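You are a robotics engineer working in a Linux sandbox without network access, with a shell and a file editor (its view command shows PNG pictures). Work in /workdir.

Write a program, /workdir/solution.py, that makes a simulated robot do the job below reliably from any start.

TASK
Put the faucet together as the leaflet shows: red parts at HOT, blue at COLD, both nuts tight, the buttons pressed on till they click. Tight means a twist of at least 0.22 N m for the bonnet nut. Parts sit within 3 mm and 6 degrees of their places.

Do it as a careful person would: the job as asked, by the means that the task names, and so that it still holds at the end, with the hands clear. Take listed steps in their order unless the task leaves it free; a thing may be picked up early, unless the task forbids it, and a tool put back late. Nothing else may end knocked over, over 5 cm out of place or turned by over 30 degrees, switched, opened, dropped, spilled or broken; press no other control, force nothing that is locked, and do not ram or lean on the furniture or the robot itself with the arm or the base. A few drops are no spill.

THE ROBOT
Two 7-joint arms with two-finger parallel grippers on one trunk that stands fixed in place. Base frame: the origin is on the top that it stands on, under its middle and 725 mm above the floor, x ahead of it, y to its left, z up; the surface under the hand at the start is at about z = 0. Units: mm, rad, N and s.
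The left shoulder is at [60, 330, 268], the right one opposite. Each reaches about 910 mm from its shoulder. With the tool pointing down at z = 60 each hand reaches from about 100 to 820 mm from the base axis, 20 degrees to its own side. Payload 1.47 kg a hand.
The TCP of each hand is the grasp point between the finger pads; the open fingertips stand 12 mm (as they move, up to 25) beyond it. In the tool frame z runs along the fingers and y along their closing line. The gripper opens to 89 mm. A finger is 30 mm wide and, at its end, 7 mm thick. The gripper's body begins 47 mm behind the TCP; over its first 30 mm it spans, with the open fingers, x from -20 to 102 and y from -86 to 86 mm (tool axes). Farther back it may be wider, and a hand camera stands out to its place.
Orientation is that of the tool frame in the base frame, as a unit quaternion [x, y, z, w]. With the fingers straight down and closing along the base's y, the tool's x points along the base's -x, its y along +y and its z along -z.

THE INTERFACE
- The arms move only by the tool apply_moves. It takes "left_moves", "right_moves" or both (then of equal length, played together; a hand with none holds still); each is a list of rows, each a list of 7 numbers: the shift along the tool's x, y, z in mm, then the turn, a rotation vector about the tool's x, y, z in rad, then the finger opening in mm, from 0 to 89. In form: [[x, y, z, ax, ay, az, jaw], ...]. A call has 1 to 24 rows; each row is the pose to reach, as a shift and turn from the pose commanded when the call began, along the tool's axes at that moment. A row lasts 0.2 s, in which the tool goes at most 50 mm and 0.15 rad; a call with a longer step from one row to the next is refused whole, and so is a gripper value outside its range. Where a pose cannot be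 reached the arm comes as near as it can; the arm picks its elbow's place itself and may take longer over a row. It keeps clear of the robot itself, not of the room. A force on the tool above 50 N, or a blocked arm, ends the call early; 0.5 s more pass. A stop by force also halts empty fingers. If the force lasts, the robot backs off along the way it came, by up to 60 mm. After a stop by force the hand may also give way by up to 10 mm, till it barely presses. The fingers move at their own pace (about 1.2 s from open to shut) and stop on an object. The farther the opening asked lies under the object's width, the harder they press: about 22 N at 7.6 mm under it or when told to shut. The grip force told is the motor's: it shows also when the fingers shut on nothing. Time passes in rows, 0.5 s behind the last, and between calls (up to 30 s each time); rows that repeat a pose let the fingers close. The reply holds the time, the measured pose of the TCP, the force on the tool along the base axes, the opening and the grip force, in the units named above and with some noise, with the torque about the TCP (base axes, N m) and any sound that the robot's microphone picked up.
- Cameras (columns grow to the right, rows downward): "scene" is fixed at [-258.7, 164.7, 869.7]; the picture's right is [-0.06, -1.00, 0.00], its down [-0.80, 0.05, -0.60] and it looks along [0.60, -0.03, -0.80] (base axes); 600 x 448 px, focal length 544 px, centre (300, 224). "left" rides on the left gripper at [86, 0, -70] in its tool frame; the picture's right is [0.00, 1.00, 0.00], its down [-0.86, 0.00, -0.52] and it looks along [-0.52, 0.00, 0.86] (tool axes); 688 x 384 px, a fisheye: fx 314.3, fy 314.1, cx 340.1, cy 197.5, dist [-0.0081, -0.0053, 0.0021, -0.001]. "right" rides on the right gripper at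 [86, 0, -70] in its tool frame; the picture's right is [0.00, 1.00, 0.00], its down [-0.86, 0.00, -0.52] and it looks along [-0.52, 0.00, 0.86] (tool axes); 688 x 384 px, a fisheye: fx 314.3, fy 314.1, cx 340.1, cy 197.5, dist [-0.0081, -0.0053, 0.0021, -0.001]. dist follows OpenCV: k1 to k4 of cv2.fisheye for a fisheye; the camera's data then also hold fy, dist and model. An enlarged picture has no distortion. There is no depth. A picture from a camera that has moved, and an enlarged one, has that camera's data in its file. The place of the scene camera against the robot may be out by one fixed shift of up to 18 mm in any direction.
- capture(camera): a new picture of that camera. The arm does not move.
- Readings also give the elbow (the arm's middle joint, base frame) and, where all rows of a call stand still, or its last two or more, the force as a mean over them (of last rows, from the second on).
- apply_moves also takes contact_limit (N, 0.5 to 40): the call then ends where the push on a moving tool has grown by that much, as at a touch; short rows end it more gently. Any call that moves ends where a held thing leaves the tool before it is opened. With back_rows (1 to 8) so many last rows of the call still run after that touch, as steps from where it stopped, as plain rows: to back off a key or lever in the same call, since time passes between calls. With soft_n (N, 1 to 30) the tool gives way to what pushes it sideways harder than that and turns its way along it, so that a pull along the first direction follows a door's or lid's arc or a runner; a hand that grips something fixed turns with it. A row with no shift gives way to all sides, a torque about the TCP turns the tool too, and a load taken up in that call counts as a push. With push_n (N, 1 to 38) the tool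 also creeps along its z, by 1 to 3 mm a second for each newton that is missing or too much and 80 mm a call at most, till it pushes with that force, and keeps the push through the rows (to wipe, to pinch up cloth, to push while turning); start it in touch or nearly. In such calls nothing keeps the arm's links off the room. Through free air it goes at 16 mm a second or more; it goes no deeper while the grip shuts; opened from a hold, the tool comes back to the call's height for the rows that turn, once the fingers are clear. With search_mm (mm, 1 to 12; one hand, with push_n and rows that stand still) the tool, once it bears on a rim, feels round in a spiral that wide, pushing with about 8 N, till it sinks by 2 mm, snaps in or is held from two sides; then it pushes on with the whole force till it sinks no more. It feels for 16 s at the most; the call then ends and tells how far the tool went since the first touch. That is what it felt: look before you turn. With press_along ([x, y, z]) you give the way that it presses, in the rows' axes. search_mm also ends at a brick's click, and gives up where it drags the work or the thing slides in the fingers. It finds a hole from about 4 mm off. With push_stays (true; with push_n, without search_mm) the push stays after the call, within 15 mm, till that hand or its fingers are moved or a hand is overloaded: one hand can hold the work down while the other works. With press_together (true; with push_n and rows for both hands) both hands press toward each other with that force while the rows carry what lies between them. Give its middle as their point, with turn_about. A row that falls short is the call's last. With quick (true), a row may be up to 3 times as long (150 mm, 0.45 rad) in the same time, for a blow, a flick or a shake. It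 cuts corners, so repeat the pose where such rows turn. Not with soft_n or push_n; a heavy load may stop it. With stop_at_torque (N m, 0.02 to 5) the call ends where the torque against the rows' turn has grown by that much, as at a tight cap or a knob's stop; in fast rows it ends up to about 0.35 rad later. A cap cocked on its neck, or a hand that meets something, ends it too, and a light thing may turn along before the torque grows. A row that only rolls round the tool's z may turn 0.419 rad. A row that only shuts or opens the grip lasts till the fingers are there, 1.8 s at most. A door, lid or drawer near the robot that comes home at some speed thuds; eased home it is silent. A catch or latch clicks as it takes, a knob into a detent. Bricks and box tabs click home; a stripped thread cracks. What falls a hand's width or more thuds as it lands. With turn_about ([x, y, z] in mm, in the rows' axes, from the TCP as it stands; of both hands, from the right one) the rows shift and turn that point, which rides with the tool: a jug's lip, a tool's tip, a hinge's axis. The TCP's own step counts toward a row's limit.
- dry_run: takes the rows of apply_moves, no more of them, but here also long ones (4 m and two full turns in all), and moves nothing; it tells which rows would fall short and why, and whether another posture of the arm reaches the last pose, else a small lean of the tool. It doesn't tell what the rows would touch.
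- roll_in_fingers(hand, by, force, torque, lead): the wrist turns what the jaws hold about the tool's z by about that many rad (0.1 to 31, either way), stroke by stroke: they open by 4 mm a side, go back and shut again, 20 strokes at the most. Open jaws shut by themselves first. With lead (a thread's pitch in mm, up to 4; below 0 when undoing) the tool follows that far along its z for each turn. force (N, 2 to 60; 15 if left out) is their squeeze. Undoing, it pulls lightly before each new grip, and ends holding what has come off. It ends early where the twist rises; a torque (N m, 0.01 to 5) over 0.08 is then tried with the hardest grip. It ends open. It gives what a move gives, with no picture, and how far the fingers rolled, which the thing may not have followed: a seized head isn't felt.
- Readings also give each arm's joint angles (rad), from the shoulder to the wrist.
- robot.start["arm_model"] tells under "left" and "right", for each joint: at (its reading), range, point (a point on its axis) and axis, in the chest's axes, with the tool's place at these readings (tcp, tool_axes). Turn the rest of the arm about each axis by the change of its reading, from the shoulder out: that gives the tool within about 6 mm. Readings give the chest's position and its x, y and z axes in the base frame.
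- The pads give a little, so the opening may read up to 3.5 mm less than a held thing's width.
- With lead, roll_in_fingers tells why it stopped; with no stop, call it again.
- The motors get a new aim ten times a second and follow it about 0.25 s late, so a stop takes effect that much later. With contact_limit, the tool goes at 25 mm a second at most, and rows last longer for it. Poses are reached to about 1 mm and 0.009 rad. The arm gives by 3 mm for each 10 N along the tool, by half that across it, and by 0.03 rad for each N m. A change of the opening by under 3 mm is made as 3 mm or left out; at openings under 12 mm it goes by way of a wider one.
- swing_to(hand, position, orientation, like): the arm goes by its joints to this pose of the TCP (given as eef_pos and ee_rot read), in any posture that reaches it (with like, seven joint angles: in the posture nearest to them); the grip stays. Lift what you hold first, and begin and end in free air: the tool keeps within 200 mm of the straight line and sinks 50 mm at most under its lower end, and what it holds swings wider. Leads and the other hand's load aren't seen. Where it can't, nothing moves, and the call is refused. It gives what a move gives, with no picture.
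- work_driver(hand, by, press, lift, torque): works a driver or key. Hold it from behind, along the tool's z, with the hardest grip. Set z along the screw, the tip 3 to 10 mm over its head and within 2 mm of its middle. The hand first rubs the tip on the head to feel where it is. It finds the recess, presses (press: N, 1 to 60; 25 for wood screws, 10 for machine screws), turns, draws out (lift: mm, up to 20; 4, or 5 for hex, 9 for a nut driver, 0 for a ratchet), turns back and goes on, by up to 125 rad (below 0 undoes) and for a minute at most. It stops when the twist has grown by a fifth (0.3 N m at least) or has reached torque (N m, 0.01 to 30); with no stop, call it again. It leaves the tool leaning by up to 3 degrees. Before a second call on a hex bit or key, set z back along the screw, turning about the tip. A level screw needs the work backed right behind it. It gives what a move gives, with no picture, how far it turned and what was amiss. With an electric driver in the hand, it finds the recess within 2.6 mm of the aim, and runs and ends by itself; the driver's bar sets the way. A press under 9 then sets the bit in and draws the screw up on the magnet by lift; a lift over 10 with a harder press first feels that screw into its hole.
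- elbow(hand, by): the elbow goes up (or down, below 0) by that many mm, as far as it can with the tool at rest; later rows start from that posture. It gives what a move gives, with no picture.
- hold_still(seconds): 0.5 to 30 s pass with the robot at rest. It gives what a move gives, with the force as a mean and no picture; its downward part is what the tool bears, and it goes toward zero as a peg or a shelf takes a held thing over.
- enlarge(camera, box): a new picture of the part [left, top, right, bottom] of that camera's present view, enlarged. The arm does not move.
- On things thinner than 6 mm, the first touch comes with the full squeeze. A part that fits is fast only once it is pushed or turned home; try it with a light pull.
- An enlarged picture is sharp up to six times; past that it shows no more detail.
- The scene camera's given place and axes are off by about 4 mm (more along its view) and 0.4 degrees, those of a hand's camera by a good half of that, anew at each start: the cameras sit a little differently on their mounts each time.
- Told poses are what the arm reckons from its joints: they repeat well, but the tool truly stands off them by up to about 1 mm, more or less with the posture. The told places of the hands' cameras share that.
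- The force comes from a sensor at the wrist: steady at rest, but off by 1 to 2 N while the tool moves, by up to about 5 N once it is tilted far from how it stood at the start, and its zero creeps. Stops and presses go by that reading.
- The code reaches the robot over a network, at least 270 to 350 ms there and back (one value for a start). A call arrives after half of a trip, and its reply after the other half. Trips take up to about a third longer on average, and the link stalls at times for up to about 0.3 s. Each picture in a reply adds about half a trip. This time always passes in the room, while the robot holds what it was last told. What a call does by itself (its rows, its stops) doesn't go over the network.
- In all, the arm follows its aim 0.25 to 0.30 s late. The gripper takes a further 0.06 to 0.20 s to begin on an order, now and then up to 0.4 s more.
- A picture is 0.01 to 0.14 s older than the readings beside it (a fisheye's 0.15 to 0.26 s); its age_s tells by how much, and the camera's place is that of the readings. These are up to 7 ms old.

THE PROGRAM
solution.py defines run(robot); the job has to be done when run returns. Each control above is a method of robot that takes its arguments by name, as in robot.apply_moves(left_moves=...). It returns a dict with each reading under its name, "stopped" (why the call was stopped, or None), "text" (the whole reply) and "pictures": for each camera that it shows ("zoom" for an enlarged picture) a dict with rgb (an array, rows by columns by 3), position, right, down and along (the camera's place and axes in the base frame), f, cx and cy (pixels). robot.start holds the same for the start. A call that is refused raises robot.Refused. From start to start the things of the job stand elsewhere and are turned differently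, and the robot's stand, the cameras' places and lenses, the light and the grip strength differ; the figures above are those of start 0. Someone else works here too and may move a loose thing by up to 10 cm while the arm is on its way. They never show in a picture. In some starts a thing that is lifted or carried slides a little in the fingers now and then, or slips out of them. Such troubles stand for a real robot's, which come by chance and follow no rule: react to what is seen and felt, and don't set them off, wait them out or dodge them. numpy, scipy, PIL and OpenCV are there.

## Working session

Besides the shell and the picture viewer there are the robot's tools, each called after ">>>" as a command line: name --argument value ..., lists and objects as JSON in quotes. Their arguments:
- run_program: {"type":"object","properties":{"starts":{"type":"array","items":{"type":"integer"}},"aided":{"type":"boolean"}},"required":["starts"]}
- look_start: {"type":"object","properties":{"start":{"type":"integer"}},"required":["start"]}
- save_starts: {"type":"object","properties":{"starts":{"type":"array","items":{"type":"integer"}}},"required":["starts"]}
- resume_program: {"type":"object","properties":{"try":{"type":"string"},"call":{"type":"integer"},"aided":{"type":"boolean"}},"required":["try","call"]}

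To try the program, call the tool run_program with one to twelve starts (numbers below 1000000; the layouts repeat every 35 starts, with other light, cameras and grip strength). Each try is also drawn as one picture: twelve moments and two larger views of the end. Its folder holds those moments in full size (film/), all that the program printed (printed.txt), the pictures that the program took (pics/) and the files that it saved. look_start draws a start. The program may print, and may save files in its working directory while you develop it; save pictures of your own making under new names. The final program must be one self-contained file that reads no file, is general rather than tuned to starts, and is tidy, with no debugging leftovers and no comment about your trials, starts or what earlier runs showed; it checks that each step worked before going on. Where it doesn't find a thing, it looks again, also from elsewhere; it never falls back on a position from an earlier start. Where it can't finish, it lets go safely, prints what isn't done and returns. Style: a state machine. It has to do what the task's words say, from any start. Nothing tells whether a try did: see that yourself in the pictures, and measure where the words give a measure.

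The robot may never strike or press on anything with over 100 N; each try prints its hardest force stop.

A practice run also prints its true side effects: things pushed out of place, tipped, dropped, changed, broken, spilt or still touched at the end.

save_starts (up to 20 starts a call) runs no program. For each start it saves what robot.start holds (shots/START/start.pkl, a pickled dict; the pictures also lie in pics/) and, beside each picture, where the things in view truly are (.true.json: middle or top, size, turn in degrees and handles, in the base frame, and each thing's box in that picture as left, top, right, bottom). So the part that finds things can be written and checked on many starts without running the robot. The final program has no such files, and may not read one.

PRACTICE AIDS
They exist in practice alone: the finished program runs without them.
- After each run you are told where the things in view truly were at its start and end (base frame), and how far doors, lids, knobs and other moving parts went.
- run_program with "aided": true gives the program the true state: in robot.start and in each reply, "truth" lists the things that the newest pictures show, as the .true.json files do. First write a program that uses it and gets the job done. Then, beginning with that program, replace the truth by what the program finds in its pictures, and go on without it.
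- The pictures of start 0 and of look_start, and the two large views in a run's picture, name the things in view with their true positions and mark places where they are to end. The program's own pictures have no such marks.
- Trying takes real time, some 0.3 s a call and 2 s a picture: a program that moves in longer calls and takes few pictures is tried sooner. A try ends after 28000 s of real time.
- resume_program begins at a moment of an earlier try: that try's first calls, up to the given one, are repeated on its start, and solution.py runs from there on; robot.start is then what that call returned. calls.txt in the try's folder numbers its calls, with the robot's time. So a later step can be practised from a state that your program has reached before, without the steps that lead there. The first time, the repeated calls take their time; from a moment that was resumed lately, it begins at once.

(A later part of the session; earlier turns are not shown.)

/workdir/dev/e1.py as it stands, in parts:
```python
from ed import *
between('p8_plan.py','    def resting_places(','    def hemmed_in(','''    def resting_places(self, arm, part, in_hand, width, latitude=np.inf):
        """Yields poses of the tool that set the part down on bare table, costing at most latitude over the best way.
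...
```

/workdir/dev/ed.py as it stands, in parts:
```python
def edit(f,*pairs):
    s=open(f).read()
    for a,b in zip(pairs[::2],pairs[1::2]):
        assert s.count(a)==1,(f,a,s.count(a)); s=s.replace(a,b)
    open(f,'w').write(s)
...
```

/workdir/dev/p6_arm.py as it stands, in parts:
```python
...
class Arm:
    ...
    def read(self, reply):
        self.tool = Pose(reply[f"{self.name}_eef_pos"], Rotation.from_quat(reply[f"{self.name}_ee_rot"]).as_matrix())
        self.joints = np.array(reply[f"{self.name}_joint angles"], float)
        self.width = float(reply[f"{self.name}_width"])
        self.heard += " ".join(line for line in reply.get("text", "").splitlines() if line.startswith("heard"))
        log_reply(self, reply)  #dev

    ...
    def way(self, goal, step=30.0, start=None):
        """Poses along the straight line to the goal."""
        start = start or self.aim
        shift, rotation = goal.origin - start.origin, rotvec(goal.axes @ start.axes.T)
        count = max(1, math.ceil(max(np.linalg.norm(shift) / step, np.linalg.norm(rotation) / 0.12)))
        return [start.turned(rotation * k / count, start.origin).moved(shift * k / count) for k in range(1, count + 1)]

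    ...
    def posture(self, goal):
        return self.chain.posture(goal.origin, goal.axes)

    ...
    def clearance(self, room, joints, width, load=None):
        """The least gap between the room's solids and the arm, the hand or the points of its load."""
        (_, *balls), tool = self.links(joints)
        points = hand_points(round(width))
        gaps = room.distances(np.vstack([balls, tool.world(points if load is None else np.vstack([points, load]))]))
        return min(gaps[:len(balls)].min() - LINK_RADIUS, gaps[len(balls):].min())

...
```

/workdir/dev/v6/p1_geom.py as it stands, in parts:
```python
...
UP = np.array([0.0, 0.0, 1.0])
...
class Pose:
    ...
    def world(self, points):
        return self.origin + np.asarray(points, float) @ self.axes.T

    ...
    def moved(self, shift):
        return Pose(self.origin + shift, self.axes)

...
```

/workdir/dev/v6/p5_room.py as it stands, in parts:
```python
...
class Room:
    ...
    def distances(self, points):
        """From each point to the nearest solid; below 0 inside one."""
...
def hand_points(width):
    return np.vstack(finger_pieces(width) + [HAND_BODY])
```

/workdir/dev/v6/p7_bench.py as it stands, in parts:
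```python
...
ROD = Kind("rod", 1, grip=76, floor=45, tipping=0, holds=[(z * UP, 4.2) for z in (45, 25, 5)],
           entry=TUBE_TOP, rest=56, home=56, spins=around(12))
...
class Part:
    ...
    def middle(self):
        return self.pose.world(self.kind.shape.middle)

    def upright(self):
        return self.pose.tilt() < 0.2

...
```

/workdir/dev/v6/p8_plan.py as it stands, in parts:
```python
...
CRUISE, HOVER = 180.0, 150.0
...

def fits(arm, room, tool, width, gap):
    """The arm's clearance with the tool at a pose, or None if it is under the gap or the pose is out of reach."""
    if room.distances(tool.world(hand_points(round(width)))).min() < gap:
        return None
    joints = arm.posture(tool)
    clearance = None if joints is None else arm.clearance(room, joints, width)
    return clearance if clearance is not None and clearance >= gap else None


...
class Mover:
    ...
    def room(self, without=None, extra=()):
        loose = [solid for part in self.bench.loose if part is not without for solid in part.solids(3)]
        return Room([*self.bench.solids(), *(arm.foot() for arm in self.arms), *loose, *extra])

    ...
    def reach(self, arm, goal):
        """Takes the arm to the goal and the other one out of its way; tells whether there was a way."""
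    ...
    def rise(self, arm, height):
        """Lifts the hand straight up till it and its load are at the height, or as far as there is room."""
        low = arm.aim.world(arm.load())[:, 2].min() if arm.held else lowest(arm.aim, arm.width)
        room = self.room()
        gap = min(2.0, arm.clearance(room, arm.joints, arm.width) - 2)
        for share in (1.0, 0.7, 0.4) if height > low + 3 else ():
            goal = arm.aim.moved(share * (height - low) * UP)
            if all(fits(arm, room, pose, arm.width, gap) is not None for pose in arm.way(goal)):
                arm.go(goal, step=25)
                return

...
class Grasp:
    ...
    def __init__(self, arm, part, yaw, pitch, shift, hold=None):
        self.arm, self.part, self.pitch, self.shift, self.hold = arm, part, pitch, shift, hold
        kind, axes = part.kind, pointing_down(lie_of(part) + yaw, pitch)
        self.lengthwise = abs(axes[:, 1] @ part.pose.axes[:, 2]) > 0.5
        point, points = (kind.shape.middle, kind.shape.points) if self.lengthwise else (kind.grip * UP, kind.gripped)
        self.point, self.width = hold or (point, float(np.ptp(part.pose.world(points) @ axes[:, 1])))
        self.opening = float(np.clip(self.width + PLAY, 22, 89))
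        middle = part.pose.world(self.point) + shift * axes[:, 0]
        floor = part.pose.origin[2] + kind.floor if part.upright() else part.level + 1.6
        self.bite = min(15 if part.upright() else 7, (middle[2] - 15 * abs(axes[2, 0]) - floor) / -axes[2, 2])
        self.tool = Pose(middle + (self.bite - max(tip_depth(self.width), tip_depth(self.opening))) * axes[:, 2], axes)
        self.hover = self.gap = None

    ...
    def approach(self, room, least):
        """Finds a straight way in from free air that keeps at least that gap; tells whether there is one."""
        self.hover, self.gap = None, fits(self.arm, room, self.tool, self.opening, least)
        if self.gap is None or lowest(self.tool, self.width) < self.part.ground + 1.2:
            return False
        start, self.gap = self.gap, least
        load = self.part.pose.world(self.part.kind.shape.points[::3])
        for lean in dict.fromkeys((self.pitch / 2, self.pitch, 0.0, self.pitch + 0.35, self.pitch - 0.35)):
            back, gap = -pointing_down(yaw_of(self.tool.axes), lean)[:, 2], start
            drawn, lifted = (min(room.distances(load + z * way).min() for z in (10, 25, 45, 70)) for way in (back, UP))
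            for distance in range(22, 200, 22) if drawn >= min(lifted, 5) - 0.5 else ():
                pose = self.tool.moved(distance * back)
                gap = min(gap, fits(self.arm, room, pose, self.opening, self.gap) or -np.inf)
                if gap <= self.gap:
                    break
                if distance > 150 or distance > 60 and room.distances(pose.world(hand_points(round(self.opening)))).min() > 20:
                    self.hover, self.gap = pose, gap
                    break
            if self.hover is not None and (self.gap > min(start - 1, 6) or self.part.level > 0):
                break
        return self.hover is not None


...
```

```bash
cd /workdir/dev; cat zs.py; python3 zs.py 019_start118:67 019_start118:70 019_start118:74 019_start118:78 019_start118:76 019_start118:82; f(){ sed 's/\["\(right\|left\) joints.*//' | cut -c1-230; }; awk '$1>856 && $1<965' ../runs/019_start118/log.txt | grep -v " swing \|STATE\| move " | f | head -90; cat p4_parts.py | sed -n 95,330p
```

```text
"""zs.py run:n run:n ... -> pics/z.png"""
from lib import *
ims=[]; cache={}
for a in sys.argv[1:]:
    run,n=a.split(':')
    if run not in cache: cache[run]={z['n']:z for z in zooms(run)}
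    z=cache[run][int(n)]; v,h=zview(z); s=420 if len(sys.argv)>3 else 640
    im=cv2.resize(gam(v.rgb,.8),(s,s),interpolation=cv2.INTER_AREA); cv2.putText(im,a,(3,14),0,.5,(255,255,0),1,cv2.LINE_AA); ims.append(im)
save('z',tile(ims,min(4,len(ims)) if len(ims)!=6 else 3))
 856.4    -> [531.9 195.9 131.3] yaw 243.5 w 22.00 f [-0.7, -0.6, -0.2] Tz 0.04 q3 0.04  
 856.4 SETBACK the fingers didn't close on the rod
 860.1    -> [498.1 108.1 234.7] yaw -27.0 w 22.00 f [-0.6, -0.3, -0.4] Tz 0.05 q3 0.05  
 862.1    -> [498.3 108.3 234.6] yaw -27.0 w 88.80 f [-0.6, -0.2, -0.1] Tz 0.03 q3 0.05  
 863.9    -> [498.3 108.2 234.6] yaw -27.0 w 88.80 f [-0.8, -0.5, -0.1] Tz 0.07 q3 0.05  
 863.9 zoom 83 left [509.41 142.89  10.  ]
 863.9 locate rod [[508.7 153.6   4.9] tilt 86 yaw 68.8 sup 0.47 fill 0.77 alone 0.56]
 863.9   leaning [[509.5 149.2  24.1] tilt 54 yaw 63.6 sup 0.86 fill 0.78 alone 0.62] -1.25
 863.9 found rod [509.63 149.01  25.35] 54
 863.9 zoom 84 left [474.81  66.08  10.  ]
 863.9 locate rod [[472.6 117.8   4.9] tilt 86 yaw -45.0 sup 0.23 fill 0.45 alone 0.83]
 863.9   leaning [[464.5  74.2  19.8] tilt 108 yaw -128.6 sup 0.52 fill 0.50 alone 0.80] 1.69
 863.9 zoom 85 left [436.11  26.96  10.  ]
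 863.9 locate rod [[454.1  63.3   4.9] tilt 86 yaw 44.7 sup 0.18 fill 0.61 alone 0.90]
 863.9   leaning [[459.7  66.4  24.2] tilt 109 yaw -128.4 sup 0.41 fill 0.62 alone 0.94] 6.03
 863.9 zoom 86 left [353.28 -55.18  10.  ]
 863.9 locate rod [[335.3 -53.    4.9] tilt 86 yaw -142.1 sup 0.40 fill 0.42 alone 0.73]
 863.9   leaning [[350.2 -42.2  20.2] tilt 110 yaw -128.7 sup 0.28 fill 0.77 alone 0.90] 0.97
 863.9 grasp ('right', 'rod', array([523.85, 174.31,  64.64]), array([60.65,  0.  ]), 0, 15.8, 7.0, 137)
 870.2    -> [ 355.3 -277.4  420.4] yaw 10.1 w 24.80 f [0.8, 0.3, -0.6] Tz 0.02 q3 0.00  
 872.8    -> [319.3 480.2 419.7] yaw 30.2 w 88.80 f [-0.9, -0.5, -0.5] Tz 0.02 q3 -0.01  
 876.4    -> [524.8 173.  131.2] yaw 60.7 w 24.80 f [1.0, 0.2, -0.4] Tz 0.01 q3 0.02  
 877.6    -> [524.6 173.2 131.3] yaw 60.7 w 24.80 f [0.8, 0.3, -0.4] Tz 0.01 q3 0.02  
 877.6 zoom 87 right [509.63 149.01  25.35]
 877.6 locate rod [[515.8 161.5  25.3] tilt 54 yaw 64.8 sup 0.50 fill 0.62 alone 0.55]
 877.6   leaning [[508.1 147.   17.4] tilt 72 yaw 68.7 sup 0.75 fill 0.40 alone 0.49] 2.88
 877.6 SETBACK the rod needs another grip
 877.6 grasp ('right', 'rod', array([500.94, 132.62,  27.79]), array([63.91,  0.  ]), 0, 8.8, 7.0, 159)
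 881.4    -> [500.9 132.9  94.2] yaw 63.8 w 24.80 f [1.1, 0.2, -0.5] Tz 0.01 q3 0.03  
 882.7    -> [501.  132.8  94.2] yaw 63.8 w 24.80 f [1.0, 0.2, -0.5] Tz 0.01 q3 0.03  
 882.7 zoom 88 right [507.21 145.42  14.47]
 882.7 locate rod [[508.  146.9  14.5] tilt 72 yaw 68.2 sup 0.76 fill 0.55 alone 0.45]
 882.7   leaning [[508.9 148.8  15.6] tilt 66 yaw 67.5 sup 0.79 fill 0.59 alone 0.45] -2.68
 887.6    -> [501.1 134.5  28.1] yaw 63.3 w 24.80 f [1.0, 0.4, -0.3] Tz 0.01 q3 0.03  
 889.3    -> [501.1 134.6  28.2] yaw 63.3 w 4.80 f [0.9, 0.3, -0.2] Tz 0.01 q3 0.03  
 890.5    -> [501.1 134.6  28.2] yaw 63.3 w 4.80 f [0.8, 0.2, -0.4] Tz 0.01 q3 0.03  
 890.5 zoom 89 right [507.46 147.22  14.57]
 890.5 gripped 0.66 [-1.37  0.26  0.  ]
 892.9    -> [502.  134.6  94.7] yaw 63.3 w 4.80 f [0.9, 0.5, -0.5] Tz 0.01 q3 0.04  
 894.2    -> [501.9 134.6  94.2] yaw 63.3 w 4.80 f [0.8, 0.5, -0.6] Tz 0.01 q3 0.04  
 894.2 zoom 90 right [507.98 145.87  81.07]
 894.2 steady 0.51 [-0.07 -0.4  -0.  ]
 894.2    option 0.55 [[507.6 146.1  81.6] tilt 72 yaw 63.0 sup 0.56 fill 0.49 alone 0.66] [-0.   -0.43 -0.6 ]
 894.2    option 0.75 [[507.4 146.2  85. ] tilt 72 yaw 63.0 sup 0.75 fill 0.52 alone 0.76] [-0.   -0.65 -4.09]
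 894.2    option 0.78 [[507.5 146.4  86.9] tilt 75 yaw 63.0 sup 0.79 fill 0.53 alone 0.81] [ 0.01 -0.7  -6.59]
 894.2    option 0.55 [[507.6 146.1  81.6] tilt 72 yaw 63.0 sup 0.56 fill 0.49 alone 0.66] [-0.   -0.43 -0.6 ]
 894.2 TRUTH expected [507.45 146.41  86.91] yaw 63.0 [('pop-up rod', [509.0, 150.0, 84.0], -132.0, 66)]
 894.2 carried [ 0.01 -0.7  -6.59] [ 0.   -2.99 -0.  ]
 899.2    -> [211.6 227.6  86.8] yaw 210.6 w 4.80 f [0.8, 0.1, -0.5] Tz 0.02 q3 0.01  
 903.3    -> [211.5 227.5  28.2] yaw 210.5 w 4.80 f [1.2, 0.3, -0.1] Tz 0.02 q3 0.03 stopped in row 10 (right hand): the force on the tool changed by as much as was asked; the commanded pose now lies on the row's line, as far alon
 904.7    -> [211.5 227.5  28.1] yaw 210.5 w 22.00 f [1.0, 0.0, -0.6] Tz 0.01 q3 0.03  
 906.4    -> [211.6 227.   98.1] yaw 210.6 w 22.00 f [1.0, 0.3, -0.6] Tz 0.01 q3 0.05  
 906.4 grasp ('left', 'rod', array([160.53, 197.08,  35.66]), array([30.48, 40.  ]), 0, 38.7, 7.0, 55)
 908.4    -> [319.3 480.3 420. ] yaw 30.1 w 25.20 f [-0.5, -0.6, 0.0] Tz 0.02 q3 -0.01  
 911.0    -> [382.2 -60.2 459.9] yaw 107.7 w 22.00 f [1.2, 0.3, -0.2] Tz 0.01 q3 -0.07  
 913.4    -> [ 355.5 -277.7  420.2] yaw 9.8 w 22.00 f [1.0, -0.3, -0.9] Tz 0.01 q3 -0.01  
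 916.0    -> [273.9 150.  300.2] yaw 5.6 w 25.20 f [-1.0, -0.8, -0.2] Tz 0.01 q3 0.02  
 919.0    -> [141.1 186.2  97.9] yaw 30.5 w 25.20 f [-1.1, -0.3, 0.1] Tz -0.02 q3 0.03  
 920.4    -> [141.1 185.9  98.1] yaw 30.5 w 25.20 f [-1.0, -0.1, -0.2] Tz -0.02 q3 0.03  
 920.4 zoom 91 left [200.44 220.58  12.47]
 920.4 locate rod [[200.5 221.1  12.5] tilt 75 yaw -149.5 sup 0.93 fill 0.76 alone 0.94]
 924.9    -> [160.5 198.1  35.7] yaw 30.5 w 25.20 f [-1.3, -0.2, -0.2] Tz -0.04 q3 0.02  
 926.6    -> [160.4 198.1  35.7] yaw 30.5 w 0.00 f [-1.3, -0.1, -0.3] Tz -0.04 q3 0.02  
 928.1    -> [160.4 198.1  35.7] yaw 30.5 w 22.00 f [-1.3, -0.2, -0.3] Tz -0.04 q3 0.02  
 929.6    -> [140.8 187.   98.1] yaw 30.5 w 22.00 f [-1.2, -0.5, -0.4] Tz -0.02 q3 0.04  
 929.6 SETBACK the fingers didn't close on the rod
 930.9    -> [141.1 186.6 128.6] yaw 30.3 w 22.00 f [-1.0, -0.4, -0.2] Tz -0.01 q3 0.05  
 932.4    -> [173.8 193.9 235. ] yaw 52.0 w 22.00 f [-1.0, -0.5, -0.4] Tz -0.03 q3 -0.03  
 934.4    -> [173.9 193.7 235.2] yaw 52.0 w 88.80 f [-1.3, -0.4, -0.5] Tz -0.05 q3 -0.03  
 936.2    -> [173.9 193.7 235.2] yaw 52.0 w 88.80 f [-0.9, -0.7, -0.6] Tz -0.01 q3 -0.03  
 936.2 zoom 92 left [523.38 275.03  34.  ]
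 936.2 locate nut [[523.7 272.1  43.3] tilt 90 yaw -86.4 sup 0.14 fill -0.31 alone 1.00]
 936.2 zoom 93 left [-116.73  250.75   10.  ]
 936.2 locate handle [[-92. 262.  28.] tilt 90 yaw 124.3 sup 0.12 fill 0.90 alone -0.31]
 936.2   leaning [[-106.4  261.    28.6] tilt 73 yaw -69.3 sup 0.14 fill 0.89 alone -0.38] 1.80
 936.2 locate nut [[-122.1  224.6    7.1] tilt 0 yaw 0.0 sup 0.27 fill -0.11 alone 1.00]
 936.2 zoom 94 left [127.62 325.03  10.  ]
 936.2 locate rod [[ 92.7 302.5   4.9] tilt 86 yaw 48.7 sup 0.18 fill 0.90 alone -0.93]
 936.2   leaning [[ 97.8 359.6  24.5] tilt 110 yaw 128.6 sup 0.22 fill 0.91 alone -0.67] 5.53
 936.2 zoom 95 left [191.89 216.43  10.  ]
 936.2 locate rod [[204.  224.1   4.9] tilt 86 yaw -149.6 sup 0.85 fill 0.85 alone 0.94]
 936.2 found rod [203.97 224.1    4.93] 86
 936.2 zoom 96 left [ 81.04 266.04  10.  ]
 936.2 locate rod [[ 92.8 302.5   4.9] tilt 86 yaw 48.6 sup 0.19 fill 0.91 alone -0.91]
 936.2   leaning [[ 70.6 285.   32.7] tilt 127 yaw 180.0 sup 0.18 fill 0.91 alone -0.59] 5.06
 936.2 zoom 97 left [-93.15 248.96  10.  ]
 936.2 locate rod [[-154.1  243.3    4.9] tilt 86 yaw -176.7 sup 0.24 fill -0.31 alone 0.71]
 936.2 grasp ('right', 'rod', array([167.06, 202.45,  29.88]), array([30.39, 45.  ]), 11, 17.7, 4.3, 80)
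 947.2    -> [-31.3 842.5 480.2] yaw 100.1 w 88.80 f [-0.9, -0.4, -0.7] Tz 0.01 q3 -0.10  
 950.4    -> [145.6 190.5 239.8] yaw 30.1 w 22.00 f [0.6, 1.3, -0.8] Tz -0.08 q3 0.17  
    layers = sorted(shape.pieces, key=depth, reverse=True)
    layers += [(colour, points) for colour, points, side in shape.faces
               if side * unit(eye - points[0])[2] > (0.6 if side < 0 < points[0, 2] else 0)]
    canvas = np.zeros(view.rgb.shape[:2], np.uint8)
    for number, (_, points) in enumerate(layers, 1):
        fill_hull(canvas, view.project(pose.world(points)), number)
    return layers, canvas


def colours_of(layers, numbers):
    return np.array([""] + [colour for colour, _ in layers])[numbers]


def outline(shape, pose, view):
    """Points on the part's visible edges, with the edges' outward normals in the picture."""
    layers, canvas = render(shape, pose, view)
    spacing = max(3.0, 0.7 * view.scale(pose.origin))
    found, normals = [np.zeros((0, 3))], [np.zeros((0, 2))]
    for number, (colour, points) in enumerate(layers, 1):
        world = pose.world(points)
        pixels = view.project(world)
        corners = cv2.convexHull(pixels.astype(np.float32), returnPoints=False).ravel()
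        ring = np.append(corners, corners[0])
        length = np.append(0, np.cumsum(np.linalg.norm(np.diff(pixels[ring], axis=0), axis=1)))
        marks = np.arange(spacing / 2, min(length[-1], 4000), spacing)
        if colour == "letter" or not len(marks):
            continue
        side = np.searchsorted(length, marks) - 1
        share = ((marks - length[side]) / (length[side + 1] - length[side]))[:, None]
        spots = world[ring[side]] * (1 - share) + world[ring[side + 1]] * share
        outward = unit((pixels[ring[side + 1]] - pixels[ring[side]])[:, ::-1] * [1, -1])
        at = view.project(spots)
        inner, outer = (canvas[tuple(np.clip(np.round(at + step * outward), 0, view.size - 1).astype(int).T[::-1])]
                        for step in (-2, 2))
        shows = view.shows(at, 8) & (inner == number) & (outer < number)
        if number <= len(shape.pieces):
            shows &= colours_of(layers, outer) != colour
        found.append(spots[shows])
        normals.append(outward[shows])
    return np.vstack(found), np.vstack(normals)


def ramp(values, middle, width):
    return np.clip((values - middle) / width, -1, 1)


def evidence(view, paint, fingers, wood, known):
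    """For each colour of the shapes, how much each pixel speaks for it (1) or against it (-1)."""
    colours = Colours(view, table_grey(view.rgb[~fingers & ~wood & ~known], 215))
    red, green, blue = cv2.split(colours.level)
    value = colours.value
    warmth = (red - blue) / (red + 0.15)
    dazzle = ramp(view.rgb[..., 1].astype(np.float32), 238, 12)
    glare = np.minimum(np.maximum(dazzle, ramp(value, 1.6, 0.3)), ramp(green - blue, 0.08 * value, 0.1))
    white = np.minimum(np.maximum(ramp(value, 1.3, 0.3), -0.6), -ramp(colours.chroma, 0.33, 0.1))
    brass = np.maximum(np.minimum(ramp(warmth, 0.42, 0.12), ramp(green - blue, 0.2 * (red - blue), 0.05)), glare)
    tint = (red - 1.3 * np.maximum(green, blue)) / (red + 0.15) if paint == "red" else (
        (blue - 0.5 * (red + green)) / (blue + 0.15) - 0.1)
    streaks = ramp(np.sqrt(grain(np.maximum(value, 0.8))[1][..., 0]), 0.06, 0.05).clip(-0.5)
    metal = np.where(wood, 0.7 * streaks, np.maximum(ramp(value, 1.2, 0.15), streaks))
    white = np.where(wood, np.minimum(white, 0.25), white)
    brass = np.where(wood, np.minimum(brass, np.maximum(ramp(colours.chroma, 0.55, 0.1), -0.3)), brass)
    brass = np.maximum(brass, -np.clip(np.minimum((value - 0.3) / 0.4, -dazzle), 0, 1))
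    maps = {"white": white, "brass": brass, "metal": metal,
            "paint": ramp(tint, 0.15, 0.1), "hole": -0.5 * np.maximum(white, brass), "letter": np.full_like(value, 0.3)}
    return {name: np.where(fingers & (value < 0.5), 0, chart).astype(np.float32) for name, chart in maps.items()}


def grain(image):
    """The edges of a picture with several channels: two channels for their direction, and their strength."""
    x, y = (np.atleast_3d(cv2.Sobel(image, cv2.CV_32F, *order, scale=0.125)) for order in ((1, 0), (0, 1)))
    return np.dstack([(x * x - y * y).sum(2), (2 * x * y).sum(2)]), (x * x + y * y).sum(2)[..., None]


def freedom(shift=(0, 0, 0), rotation=(0, 0, 0)):
    return np.concatenate([shift, rotation])


class Match:
    """A shape's pose in a picture, with how well its edges, its colours and its surroundings agree."""

    def __init__(self, shape, pose, support=0.0, filled=-1.0, alone=-1.0, shown=0.0):
        self.shape, self.pose, self.support, self.filled, self.alone = shape, pose, support, filled, alone
        self.score = support * (0.7 + 0.3 * shown) + 0.35 * filled + 0.25 * alone

    def credible(self):
        """Whether the thing is there; a plain button is easily taken for a piece of something else."""
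        bar = 1.25 if self.shape is SHAPES["button"] else 0.95
        return self.support > 0.5 and self.support + 0.3 * (min(self.filled, 0.6) + self.alone) > bar

    def __str__(self):  #dev
        return "[%s tilt %.0f yaw %.1f sup %.2f fill %.2f alone %.2f]" % (self.pose.world(self.shape.middle).round(1), math.degrees(self.pose.tilt()), math.degrees(bearing(self.pose.axes[:, 0])), self.support, self.filled, self.alone)  #dev


class Closeup:
    """An enlarged view in which to fit shapes.

    fingers, wood and known are masks of the fingers, of the board and block, and of things that are
    not sought; screens is the room whose solids may stand between the camera and a part."""

    def __init__(self, view, paint, fingers, wood, known, screens):
        self.view, self.small, self.fingers, self.screens = view, view.reduced(4), fingers, screens
        self.logs = np.log(cv2.GaussianBlur(view.rgb.astype(np.float32), (0, 0), 1.2) + 14)
        size = tuple(self.small.size.tolist())
        fingers, wood, known = (cv2.resize(mask.astype(np.uint8), size) > 0 for mask in (fingers, wood, known))
        direction, strength = grain(np.log(self.small.rgb.astype(np.float32) + 14))
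        self.maps = evidence(self.small, paint, fingers, wood, known)
        self.maps["edges"] = cv2.GaussianBlur(direction / (strength + 0.004), (0, 0), 0.6)
        for chart in self.maps.values():
            chart[known] = np.minimum(chart[known], 0) * (chart.ndim == 2)

    def slide(self, shape, pose, normal, reach):
        """The best score and pose when the part slides by up to reach in the plane with that normal."""
        view, middle = self.small, pose.world(shape.middle)
        layers, canvas = render(shape, pose, view)
        left, top, width, height = cv2.boundingRect(cv2.dilate(canvas, np.ones((5, 5))))
        if width == 0:
            return -np.inf, pose
        names = colours_of(layers, canvas[top:top + height, left:left + width])
        scale = view.scale(middle)
        patterns = {colour: (names == colour).astype(np.float32) / scale ** 2 for colour, _ in layers}
        direction, strength = grain(cv2.GaussianBlur(np.dstack([names == colour for colour in {"", *shape.colours}]).astype(np.float32), (0, 0), 0.7))
        patterns["edges"] = 4 * direction / np.sqrt(2 * strength + 1e-6) / scale
        pad, score = max(1, int(reach * scale)), 0.0
        for name, pattern in patterns.items():
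            area = cv2.copyMakeBorder(self.maps[name], *[pad] * 4, cv2.BORDER_CONSTANT)
            area = area[top:top + height + 2 * pad, left:left + width + 2 * pad]
            score = score + cv2.matchTemplate(area, pattern.astype(np.float32), cv2.TM_CCORR)
        row, column = np.unravel_index(np.argmax(score), score.shape)
        ray = view.rays(view.project(middle) + [column - pad, row - pad])
        found = view.position + ray * ((middle - view.position) @ normal) / (ray @ normal)
        return score[row, column], pose.moved(found - middle)

    def in_sight(self, points):
        """Which points neither the fingers nor the furniture hide."""
        sight = points[:, None] + unit(self.view.position - points)[:, None] * np.geomspace(5, 120, 12)[:, None]
        screened = self.screens.distances(sight.reshape(-1, 3)).reshape(len(points), 12).min(1) < -2
        return ~screened & (sample(self.fingers, self.view.project(points)) == 0)

    def refine(self, shape, pose, freedoms, visible=None):
        """The match at which the part's edges lie on the picture's.

        Each freedom is (shift, turn about the part's middle) of the size that is to be expected."""
        view, freedoms = self.view, np.array(freedoms, float)
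        total, support = np.zeros(len(freedoms)), 0.0
        for reach in (2.0, 1.0, 0.8):
            points, normals = outline(shape, pose, view)
            shown = (visible or self.in_sight)(points)
            if shown.sum() < 20:
                return Match(shape, pose)
            points, normals, middle = points[shown], normals[shown], pose.world(shape.middle)
            scale, pixels = view.scale(middle), view.project(points)
            steps = np.arange(-reach - 0.2, reach + 0.21, 0.1)
            profile = sample(self.logs, pixels[:, None] + normals[:, None] * steps[:, None] * scale)
            slope = np.linalg.norm(profile[:, 4:] - profile[:, :-4], axis=2)
            peaks = np.where(slope >= ndimage.maximum_filter1d(slope, 5, axis=1), slope, 0)
            peaks[:, [0, -1]] = 0
            strength = np.clip(peaks - 0.06, 0, 0.5)
            nudged = [points + 0.01 * (free[:3] + np.cross(free[3:], points - middle)) for free in freedoms]
            motion = np.sum((view.project(nudged) - pixels) * normals, 2).T / (0.01 * scale)
            change = np.zeros(len(freedoms))
            for blur in np.geomspace(0.6 * reach, 0.25, 14):
                pull = strength * np.exp(-0.5 * ((steps[2:-2] - (motion @ change)[:, None]) / blur) ** 2)
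                weight = pull.sum(1)
                target = pull @ steps[2:-2] / (weight + 1e-9)
                trust = weight / (weight + 0.08)
                change = np.linalg.solve(motion.T @ (motion * trust[:, None]) + np.eye(len(freedoms)),
                                         motion.T @ (trust * target) - total)
            total += change
            step = change @ freedoms
            pose = pose.turned(step[3:], middle).moved(step[:3])
            support = np.sum(weight > 0.03) / max(len(points), 0.6 * len(shown))
        if shape is SHAPES["rod"] and visible is None:
            knob = weight[pose.local(points)[:, 2] > ROD_NECK] > 0.03
            support = 0.6 * support + 0.4 * knob.sum() / max(len(knob), 20)
        return Match(shape, pose, support, *self.colouring(shape, pose), shown.mean())

    def colouring(self, shape, pose):
        """How well the colours fill the part's outline, and whether they end there (both at most 1)."""
        layers, canvas = render(shape, pose, self.small)
        names = colours_of(layers, canvas)
        inside = np.concatenate([self.maps[colour][names == colour] for colour in shape.colours])
        gap = cv2.distanceTransform((canvas == 0).astype(np.uint8), cv2.DIST_L2, 3) / self.small.scale(pose.origin)
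        outside = np.max([self.maps[colour] for colour in shape.colours], 0)[(gap > 1.5) & (gap < 5)]
        if not len(inside) or not len(outside):
            return -1.0, -1.0
        return inside.sum() / (np.abs(inside).sum() + 0.1 * len(inside)), 1 - 2 * np.mean(outside > 0.3)

    def fit_resting(self, shape, place, rests, reach, former=None):
        """The best match of a part that rests near the place, on the level of that place."""
        starts = [] if former is None else [former, self.slide(shape, former, UP, reach)[1]]
        for tilt, roll in rests:
            lying = math.sin(tilt) > 0.01
            span = 2 * math.pi if lying else shape.period
            axes = turn([0.0, tilt, 0.0]) @ spin(roll)
            trials = [self.slide(shape, shape.resting(spin(yaw) @ axes, place), UP, reach)
                      for yaw in np.arange(0, span + 1e-6, math.radians(12))[:-1 if span else 1]]
            for _, pose in sorted(trials, key=lambda trial: -trial[0])[:3 if "metal" in shape.colours else 1]:
                nearby = [self.slide(shape, pose.turned(change * UP, pose.world(shape.middle)), UP, 4)
                          for change in (np.radians([-8, -4, 0, 4, 8]) if span else [0.0])]
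                starts.append(max(nearby, key=lambda trial: trial[0])[1])
        matches = []
        for pose in starts:
            free, axis = [freedom((2, 0, 0)), freedom((0, 2, 0))], pose.axes[:, 2]
            if shape.period or math.sin(pose.tilt()) > 0.01:
                free.append(freedom(rotation=0.2 * UP))
            if shape.period == math.pi and math.sin(pose.tilt()) > 0.5:
                free += [freedom(rotation=0.06 * np.cross(UP, axis)), freedom(rotation=0.2 * axis)]
            matches.append(self.refine(shape, pose, free))
        return max(matches, key=lambda match: match.score)

    def fit_leaning(self, shape, place, reach, former=None):
        """The best match of a part that lies any way round near the place, on or over its level."""
        rolls = np.arange(3) * QUARTER / 3 if shape.period == QUARTER else [0.0]
        trials = []
        for tilt, roll in itertools.product(np.radians(np.arange(10, 180, 20)), rolls):
            for yaw in around(round(22 * math.sin(tilt))):
                start = shape.resting(spin(yaw) @ turn([0.0, tilt, 0.0]) @ spin(roll), place + 2 * UP)
                trials.append(self.slide(shape, start, UP, reach))
        starts = [pose for _, pose in sorted(trials, key=lambda trial: -trial[0])[:8]]
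        starts += [] if former is None else [self.slide(shape, former, UP, reach)[1]]
        depth = unit(place - self.view.position)
        free = [*(freedom(2 * axis) for axis in np.eye(3)), freedom(10 * depth)]
        matches = []
        for pose in starts:
            for _ in range(2):
                turns = [freedom(rotation=0.2 * axis) for axis in pose.axes.T[:3 if shape.period else 2]]
                matches.append(self.refine(shape, pose, free + turns))
                pose = matches[-1].pose
        return max(matches, key=lambda match: match.score)

    def fit_gripped(self, shape, tool, width, pose, freedoms=None):
        """The match of a part between the pads; unless told otherwise it may only be off across them."""
        across, closing, _ = tool.axes.T
        freedoms = [*(freedoms or [freedom(1.5 * across)]), freedom(0.6 * closing),
                    freedom(rotation=0.05 * (shape.period == QUARTER) * pose.axes[:, 2])]
```

View /workdir/pics/z.png

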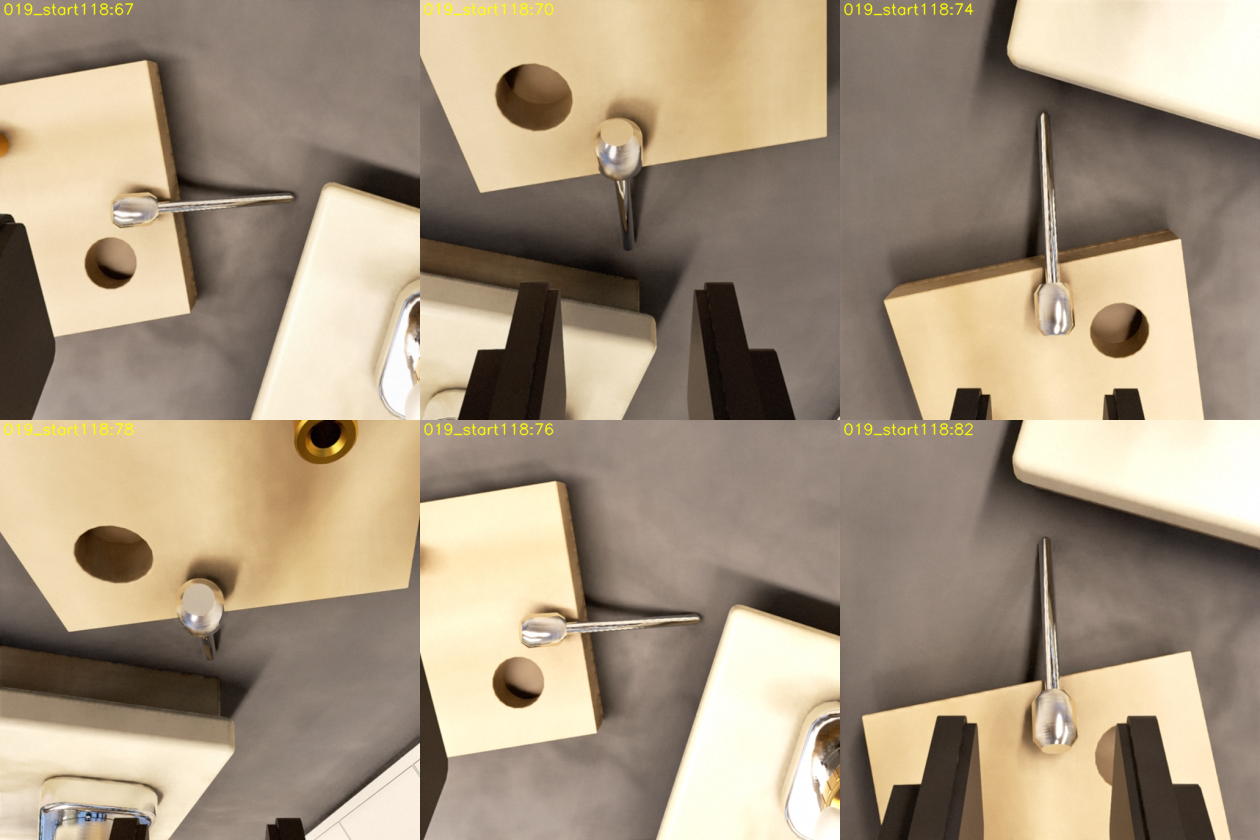

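```bash
cd /workdir/dev; mkdir -p v6b; cp p*.py v6b/; cat > /tmp/e.py <<'EOF'
from ed import *
edit('p6_arm.py',
 '''        self.width = float(reply[f"{self.name}_width"])\n''', '''        self.width = float(np.clip(reply[f"{self.name}_width"], 0, 89))\n''')
edit('p8_plan.py',
 '''def fits(arm, room, tool, width, gap):
    """The arm's clearance with the tool at a pose, or None if it is under the gap or the pose is out of reach."""
    if room.distances(tool.world(hand_points(round(width)))).min() < gap:
''','''def hand_gap(room, tool, width):
    return room.distances(tool.world(hand_points(round(width)))).min()


def fits(arm, room, tool, width, gap):
    """The arm's clearance with the tool at a pose, or None if it is under the gap or the pose is out of reach."""
    if hand_gap(room, tool, width) < gap:
''',
 '''        room = self.room()
        gap = min(2.0, arm.clearance(room, arm.joints, arm.width) - 2)
        for share in (1.0, 0.7, 0.4) if height > low + 3 else ():
            goal = arm.aim.moved(share * (height - low) * UP)
            if all(fits(arm, room, pose, arm.width, gap) is not None for pose in arm.way(goal)):
''','''        room, strained = self.room(), arm.posture(arm.aim) is None
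        gap = min(2.0, arm.clearance(room, arm.joints, arm.width) - 2)

        def free(pose):
            if strained or low < HOVER and arm.posture(pose) is None and pose.origin[2] < CRUISE + 60:
                return hand_gap(room, pose, arm.width) >= gap
            return fits(arm, room, pose, arm.width, gap) is not None

        for share in (1.0, 0.7, 0.4) if height > low + 3 else ():
            goal = arm.aim.moved(share * (height - low) * UP)
            if all(map(free, arm.way(goal))):
''',
 '''if distance > 150 or distance > 60 and room.distances(pose.world(hand_points(round(self.opening)))).min() > 20:''',
 '''if distance > 150 or distance > 60 and hand_gap(room, pose, self.opening) > 20:''',
 '''        self.bite = min(15 if part.upright() else 7, (middle[2] - 15 * abs(axes[2, 0]) - floor) / -axes[2, 2])
''','''        depth = (middle[2] - 15 * abs(axes[2, 0]) - floor) / -axes[2, 2]
        self.bite = min(15 if part.upright() or kind is ROD else 7, depth)
''')
edit('p8_plan.py','''        room, strained = self.room(), arm.posture(arm.aim) is None
''','''        room = self.room()
''','''            if strained or low < HOVER and arm.posture(pose) is None and pose.origin[2] < CRUISE + 60:
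''','''            if arm.posture(pose) is None:
''')
EOF
python3 /tmp/e.py; sed -n '/def rise/,/def vantages/p' p8_plan.py; grep -n "rests" p4_parts.py | head; sed -n '/^SHAPES/,/^}/p' p4_parts.py; grep -n "BLOCK_TOP *=\|BLOCK_TOP," p*.py | head -3
```

```text
    def rise(self, arm, height):
        """Lifts the hand straight up till it and its load are at the height, or as far as there is room."""
        low = arm.aim.world(arm.load())[:, 2].min() if arm.held else lowest(arm.aim, arm.width)
        room = self.room()
        gap = min(2.0, arm.clearance(room, arm.joints, arm.width) - 2)
        for share in (1.0, 0.7, 0.4) if height > low + 3 else ():
            goal = arm.aim.moved(share * (height - low) * UP)
            if all(fits(arm, room, pose, arm.width, gap) is not None for pose in arm.way(goal)):
                arm.go(goal, step=25)
                return

    def vantages(self, place, preferred):
31:    def __init__(self, pieces, faces=(), rests=(), period=0.0):
33:        self.rests = [(0.0, 0.0)] + [tuple(np.radians(rest)) for rest in rests]
73:    "rod": Shape([("metal", lathe((2.1, 0), (2.1, ROD_NECK), sides=12)), KNOB], rests=[(86, 0)]),
283:    def fit_resting(self, shape, place, rests, reach, former=None):
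284:        """The best match of a part that rests near the place, on the level of that place."""
286:        for tilt, roll in rests:
SHAPES = {
    "cartridge": Shape(
        [("white", lathe((9.0, 0), (10.0, 1.5), (10.0, 20.5))),
         ("white", lathe((10.0, 20.5), (10.0, 24))),
         ("paint", cuboid((-2.5, 10, 20.5), (2.5, 13.7, 24))),
         ("paint", cuboid((-2.5, -13.7, 20.5), (2.5, -10, 24))),
         ("paint", lathe((13.9, 24), (13.9, 26.5))),
         ("paint", lathe((9.6, 26.5), (9.6, 38.5), (8.6, 39.5))),
         ("brass", np.vstack([square(4, 39.5), square(4, 66.5), square(3, 69)]))],
        [("brass", square(3, 69), 1)],
        [(102, 0), (102, 90), (81, 0), (81, 90)], math.pi),
    "nut": Shape(
        [("brass", lathe((19.3, 0), (19.2, 11.5), (19.0, 14.3)))],
        [("brass", lathe((18.7, 14.4)), 1), ("hole", lathe((10.5, 14.4)), 1),
         ("brass", lathe((16.0, 0)), -1), ("hole", lathe((10.5, 12.3)), -1)],
        [(180, 0), (90, 0)]),
    "handle": Shape(
        [("white", lathe((12.0, 0), (11.9, 23.5), (11.3, 24)))] + handle_arms(),
        [("hole", square(4.3, 24), 1), ("hole", square(4.3, 0), -1)],
        [(180, 0), (48, 45), (101, 45), (90, 0)], QUARTER),
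    "button": Shape(
        [("paint", lathe((9.4, 0), (9.3, 9.8), (7.3, 12.3)))],
        [("letter", lathe((5.5, 12.3)), 1)],
        [(180, 0), (90, 0)]),
    "rod": Shape([("metal", lathe((2.1, 0), (2.1, ROD_NECK), sides=12)), KNOB], rests=[(86, 0)]),
    "rod in sleeve": Shape([("brass", lathe((6.0, 19), (6.0, 35))), ("metal", lathe((2.1, 35), (2.1, ROD_NECK))), KNOB]),
}
p1_geom.py:23:BLOCK_TOP, BLOCK_HALF, BLOCK_HOLE, BLOCK_ROD = 24.0, (70.0, 55.0), (40.0, -27.0), (0.0, 30.0)
p3_survey.py:121:    wood = plan_view(looks, lambda c: c.wood, BLOCK_TOP, np.nanmax)
p7_bench.py:163:        self.loose.append(Part(ROD, None, pose, BLOCK_TOP, sleeved=True))Traceback (most recent call last):
  File "/tmp/e.py", line 1, in <module>
    from ed import *
ModuleNotFoundError: No module named 'ed'
```

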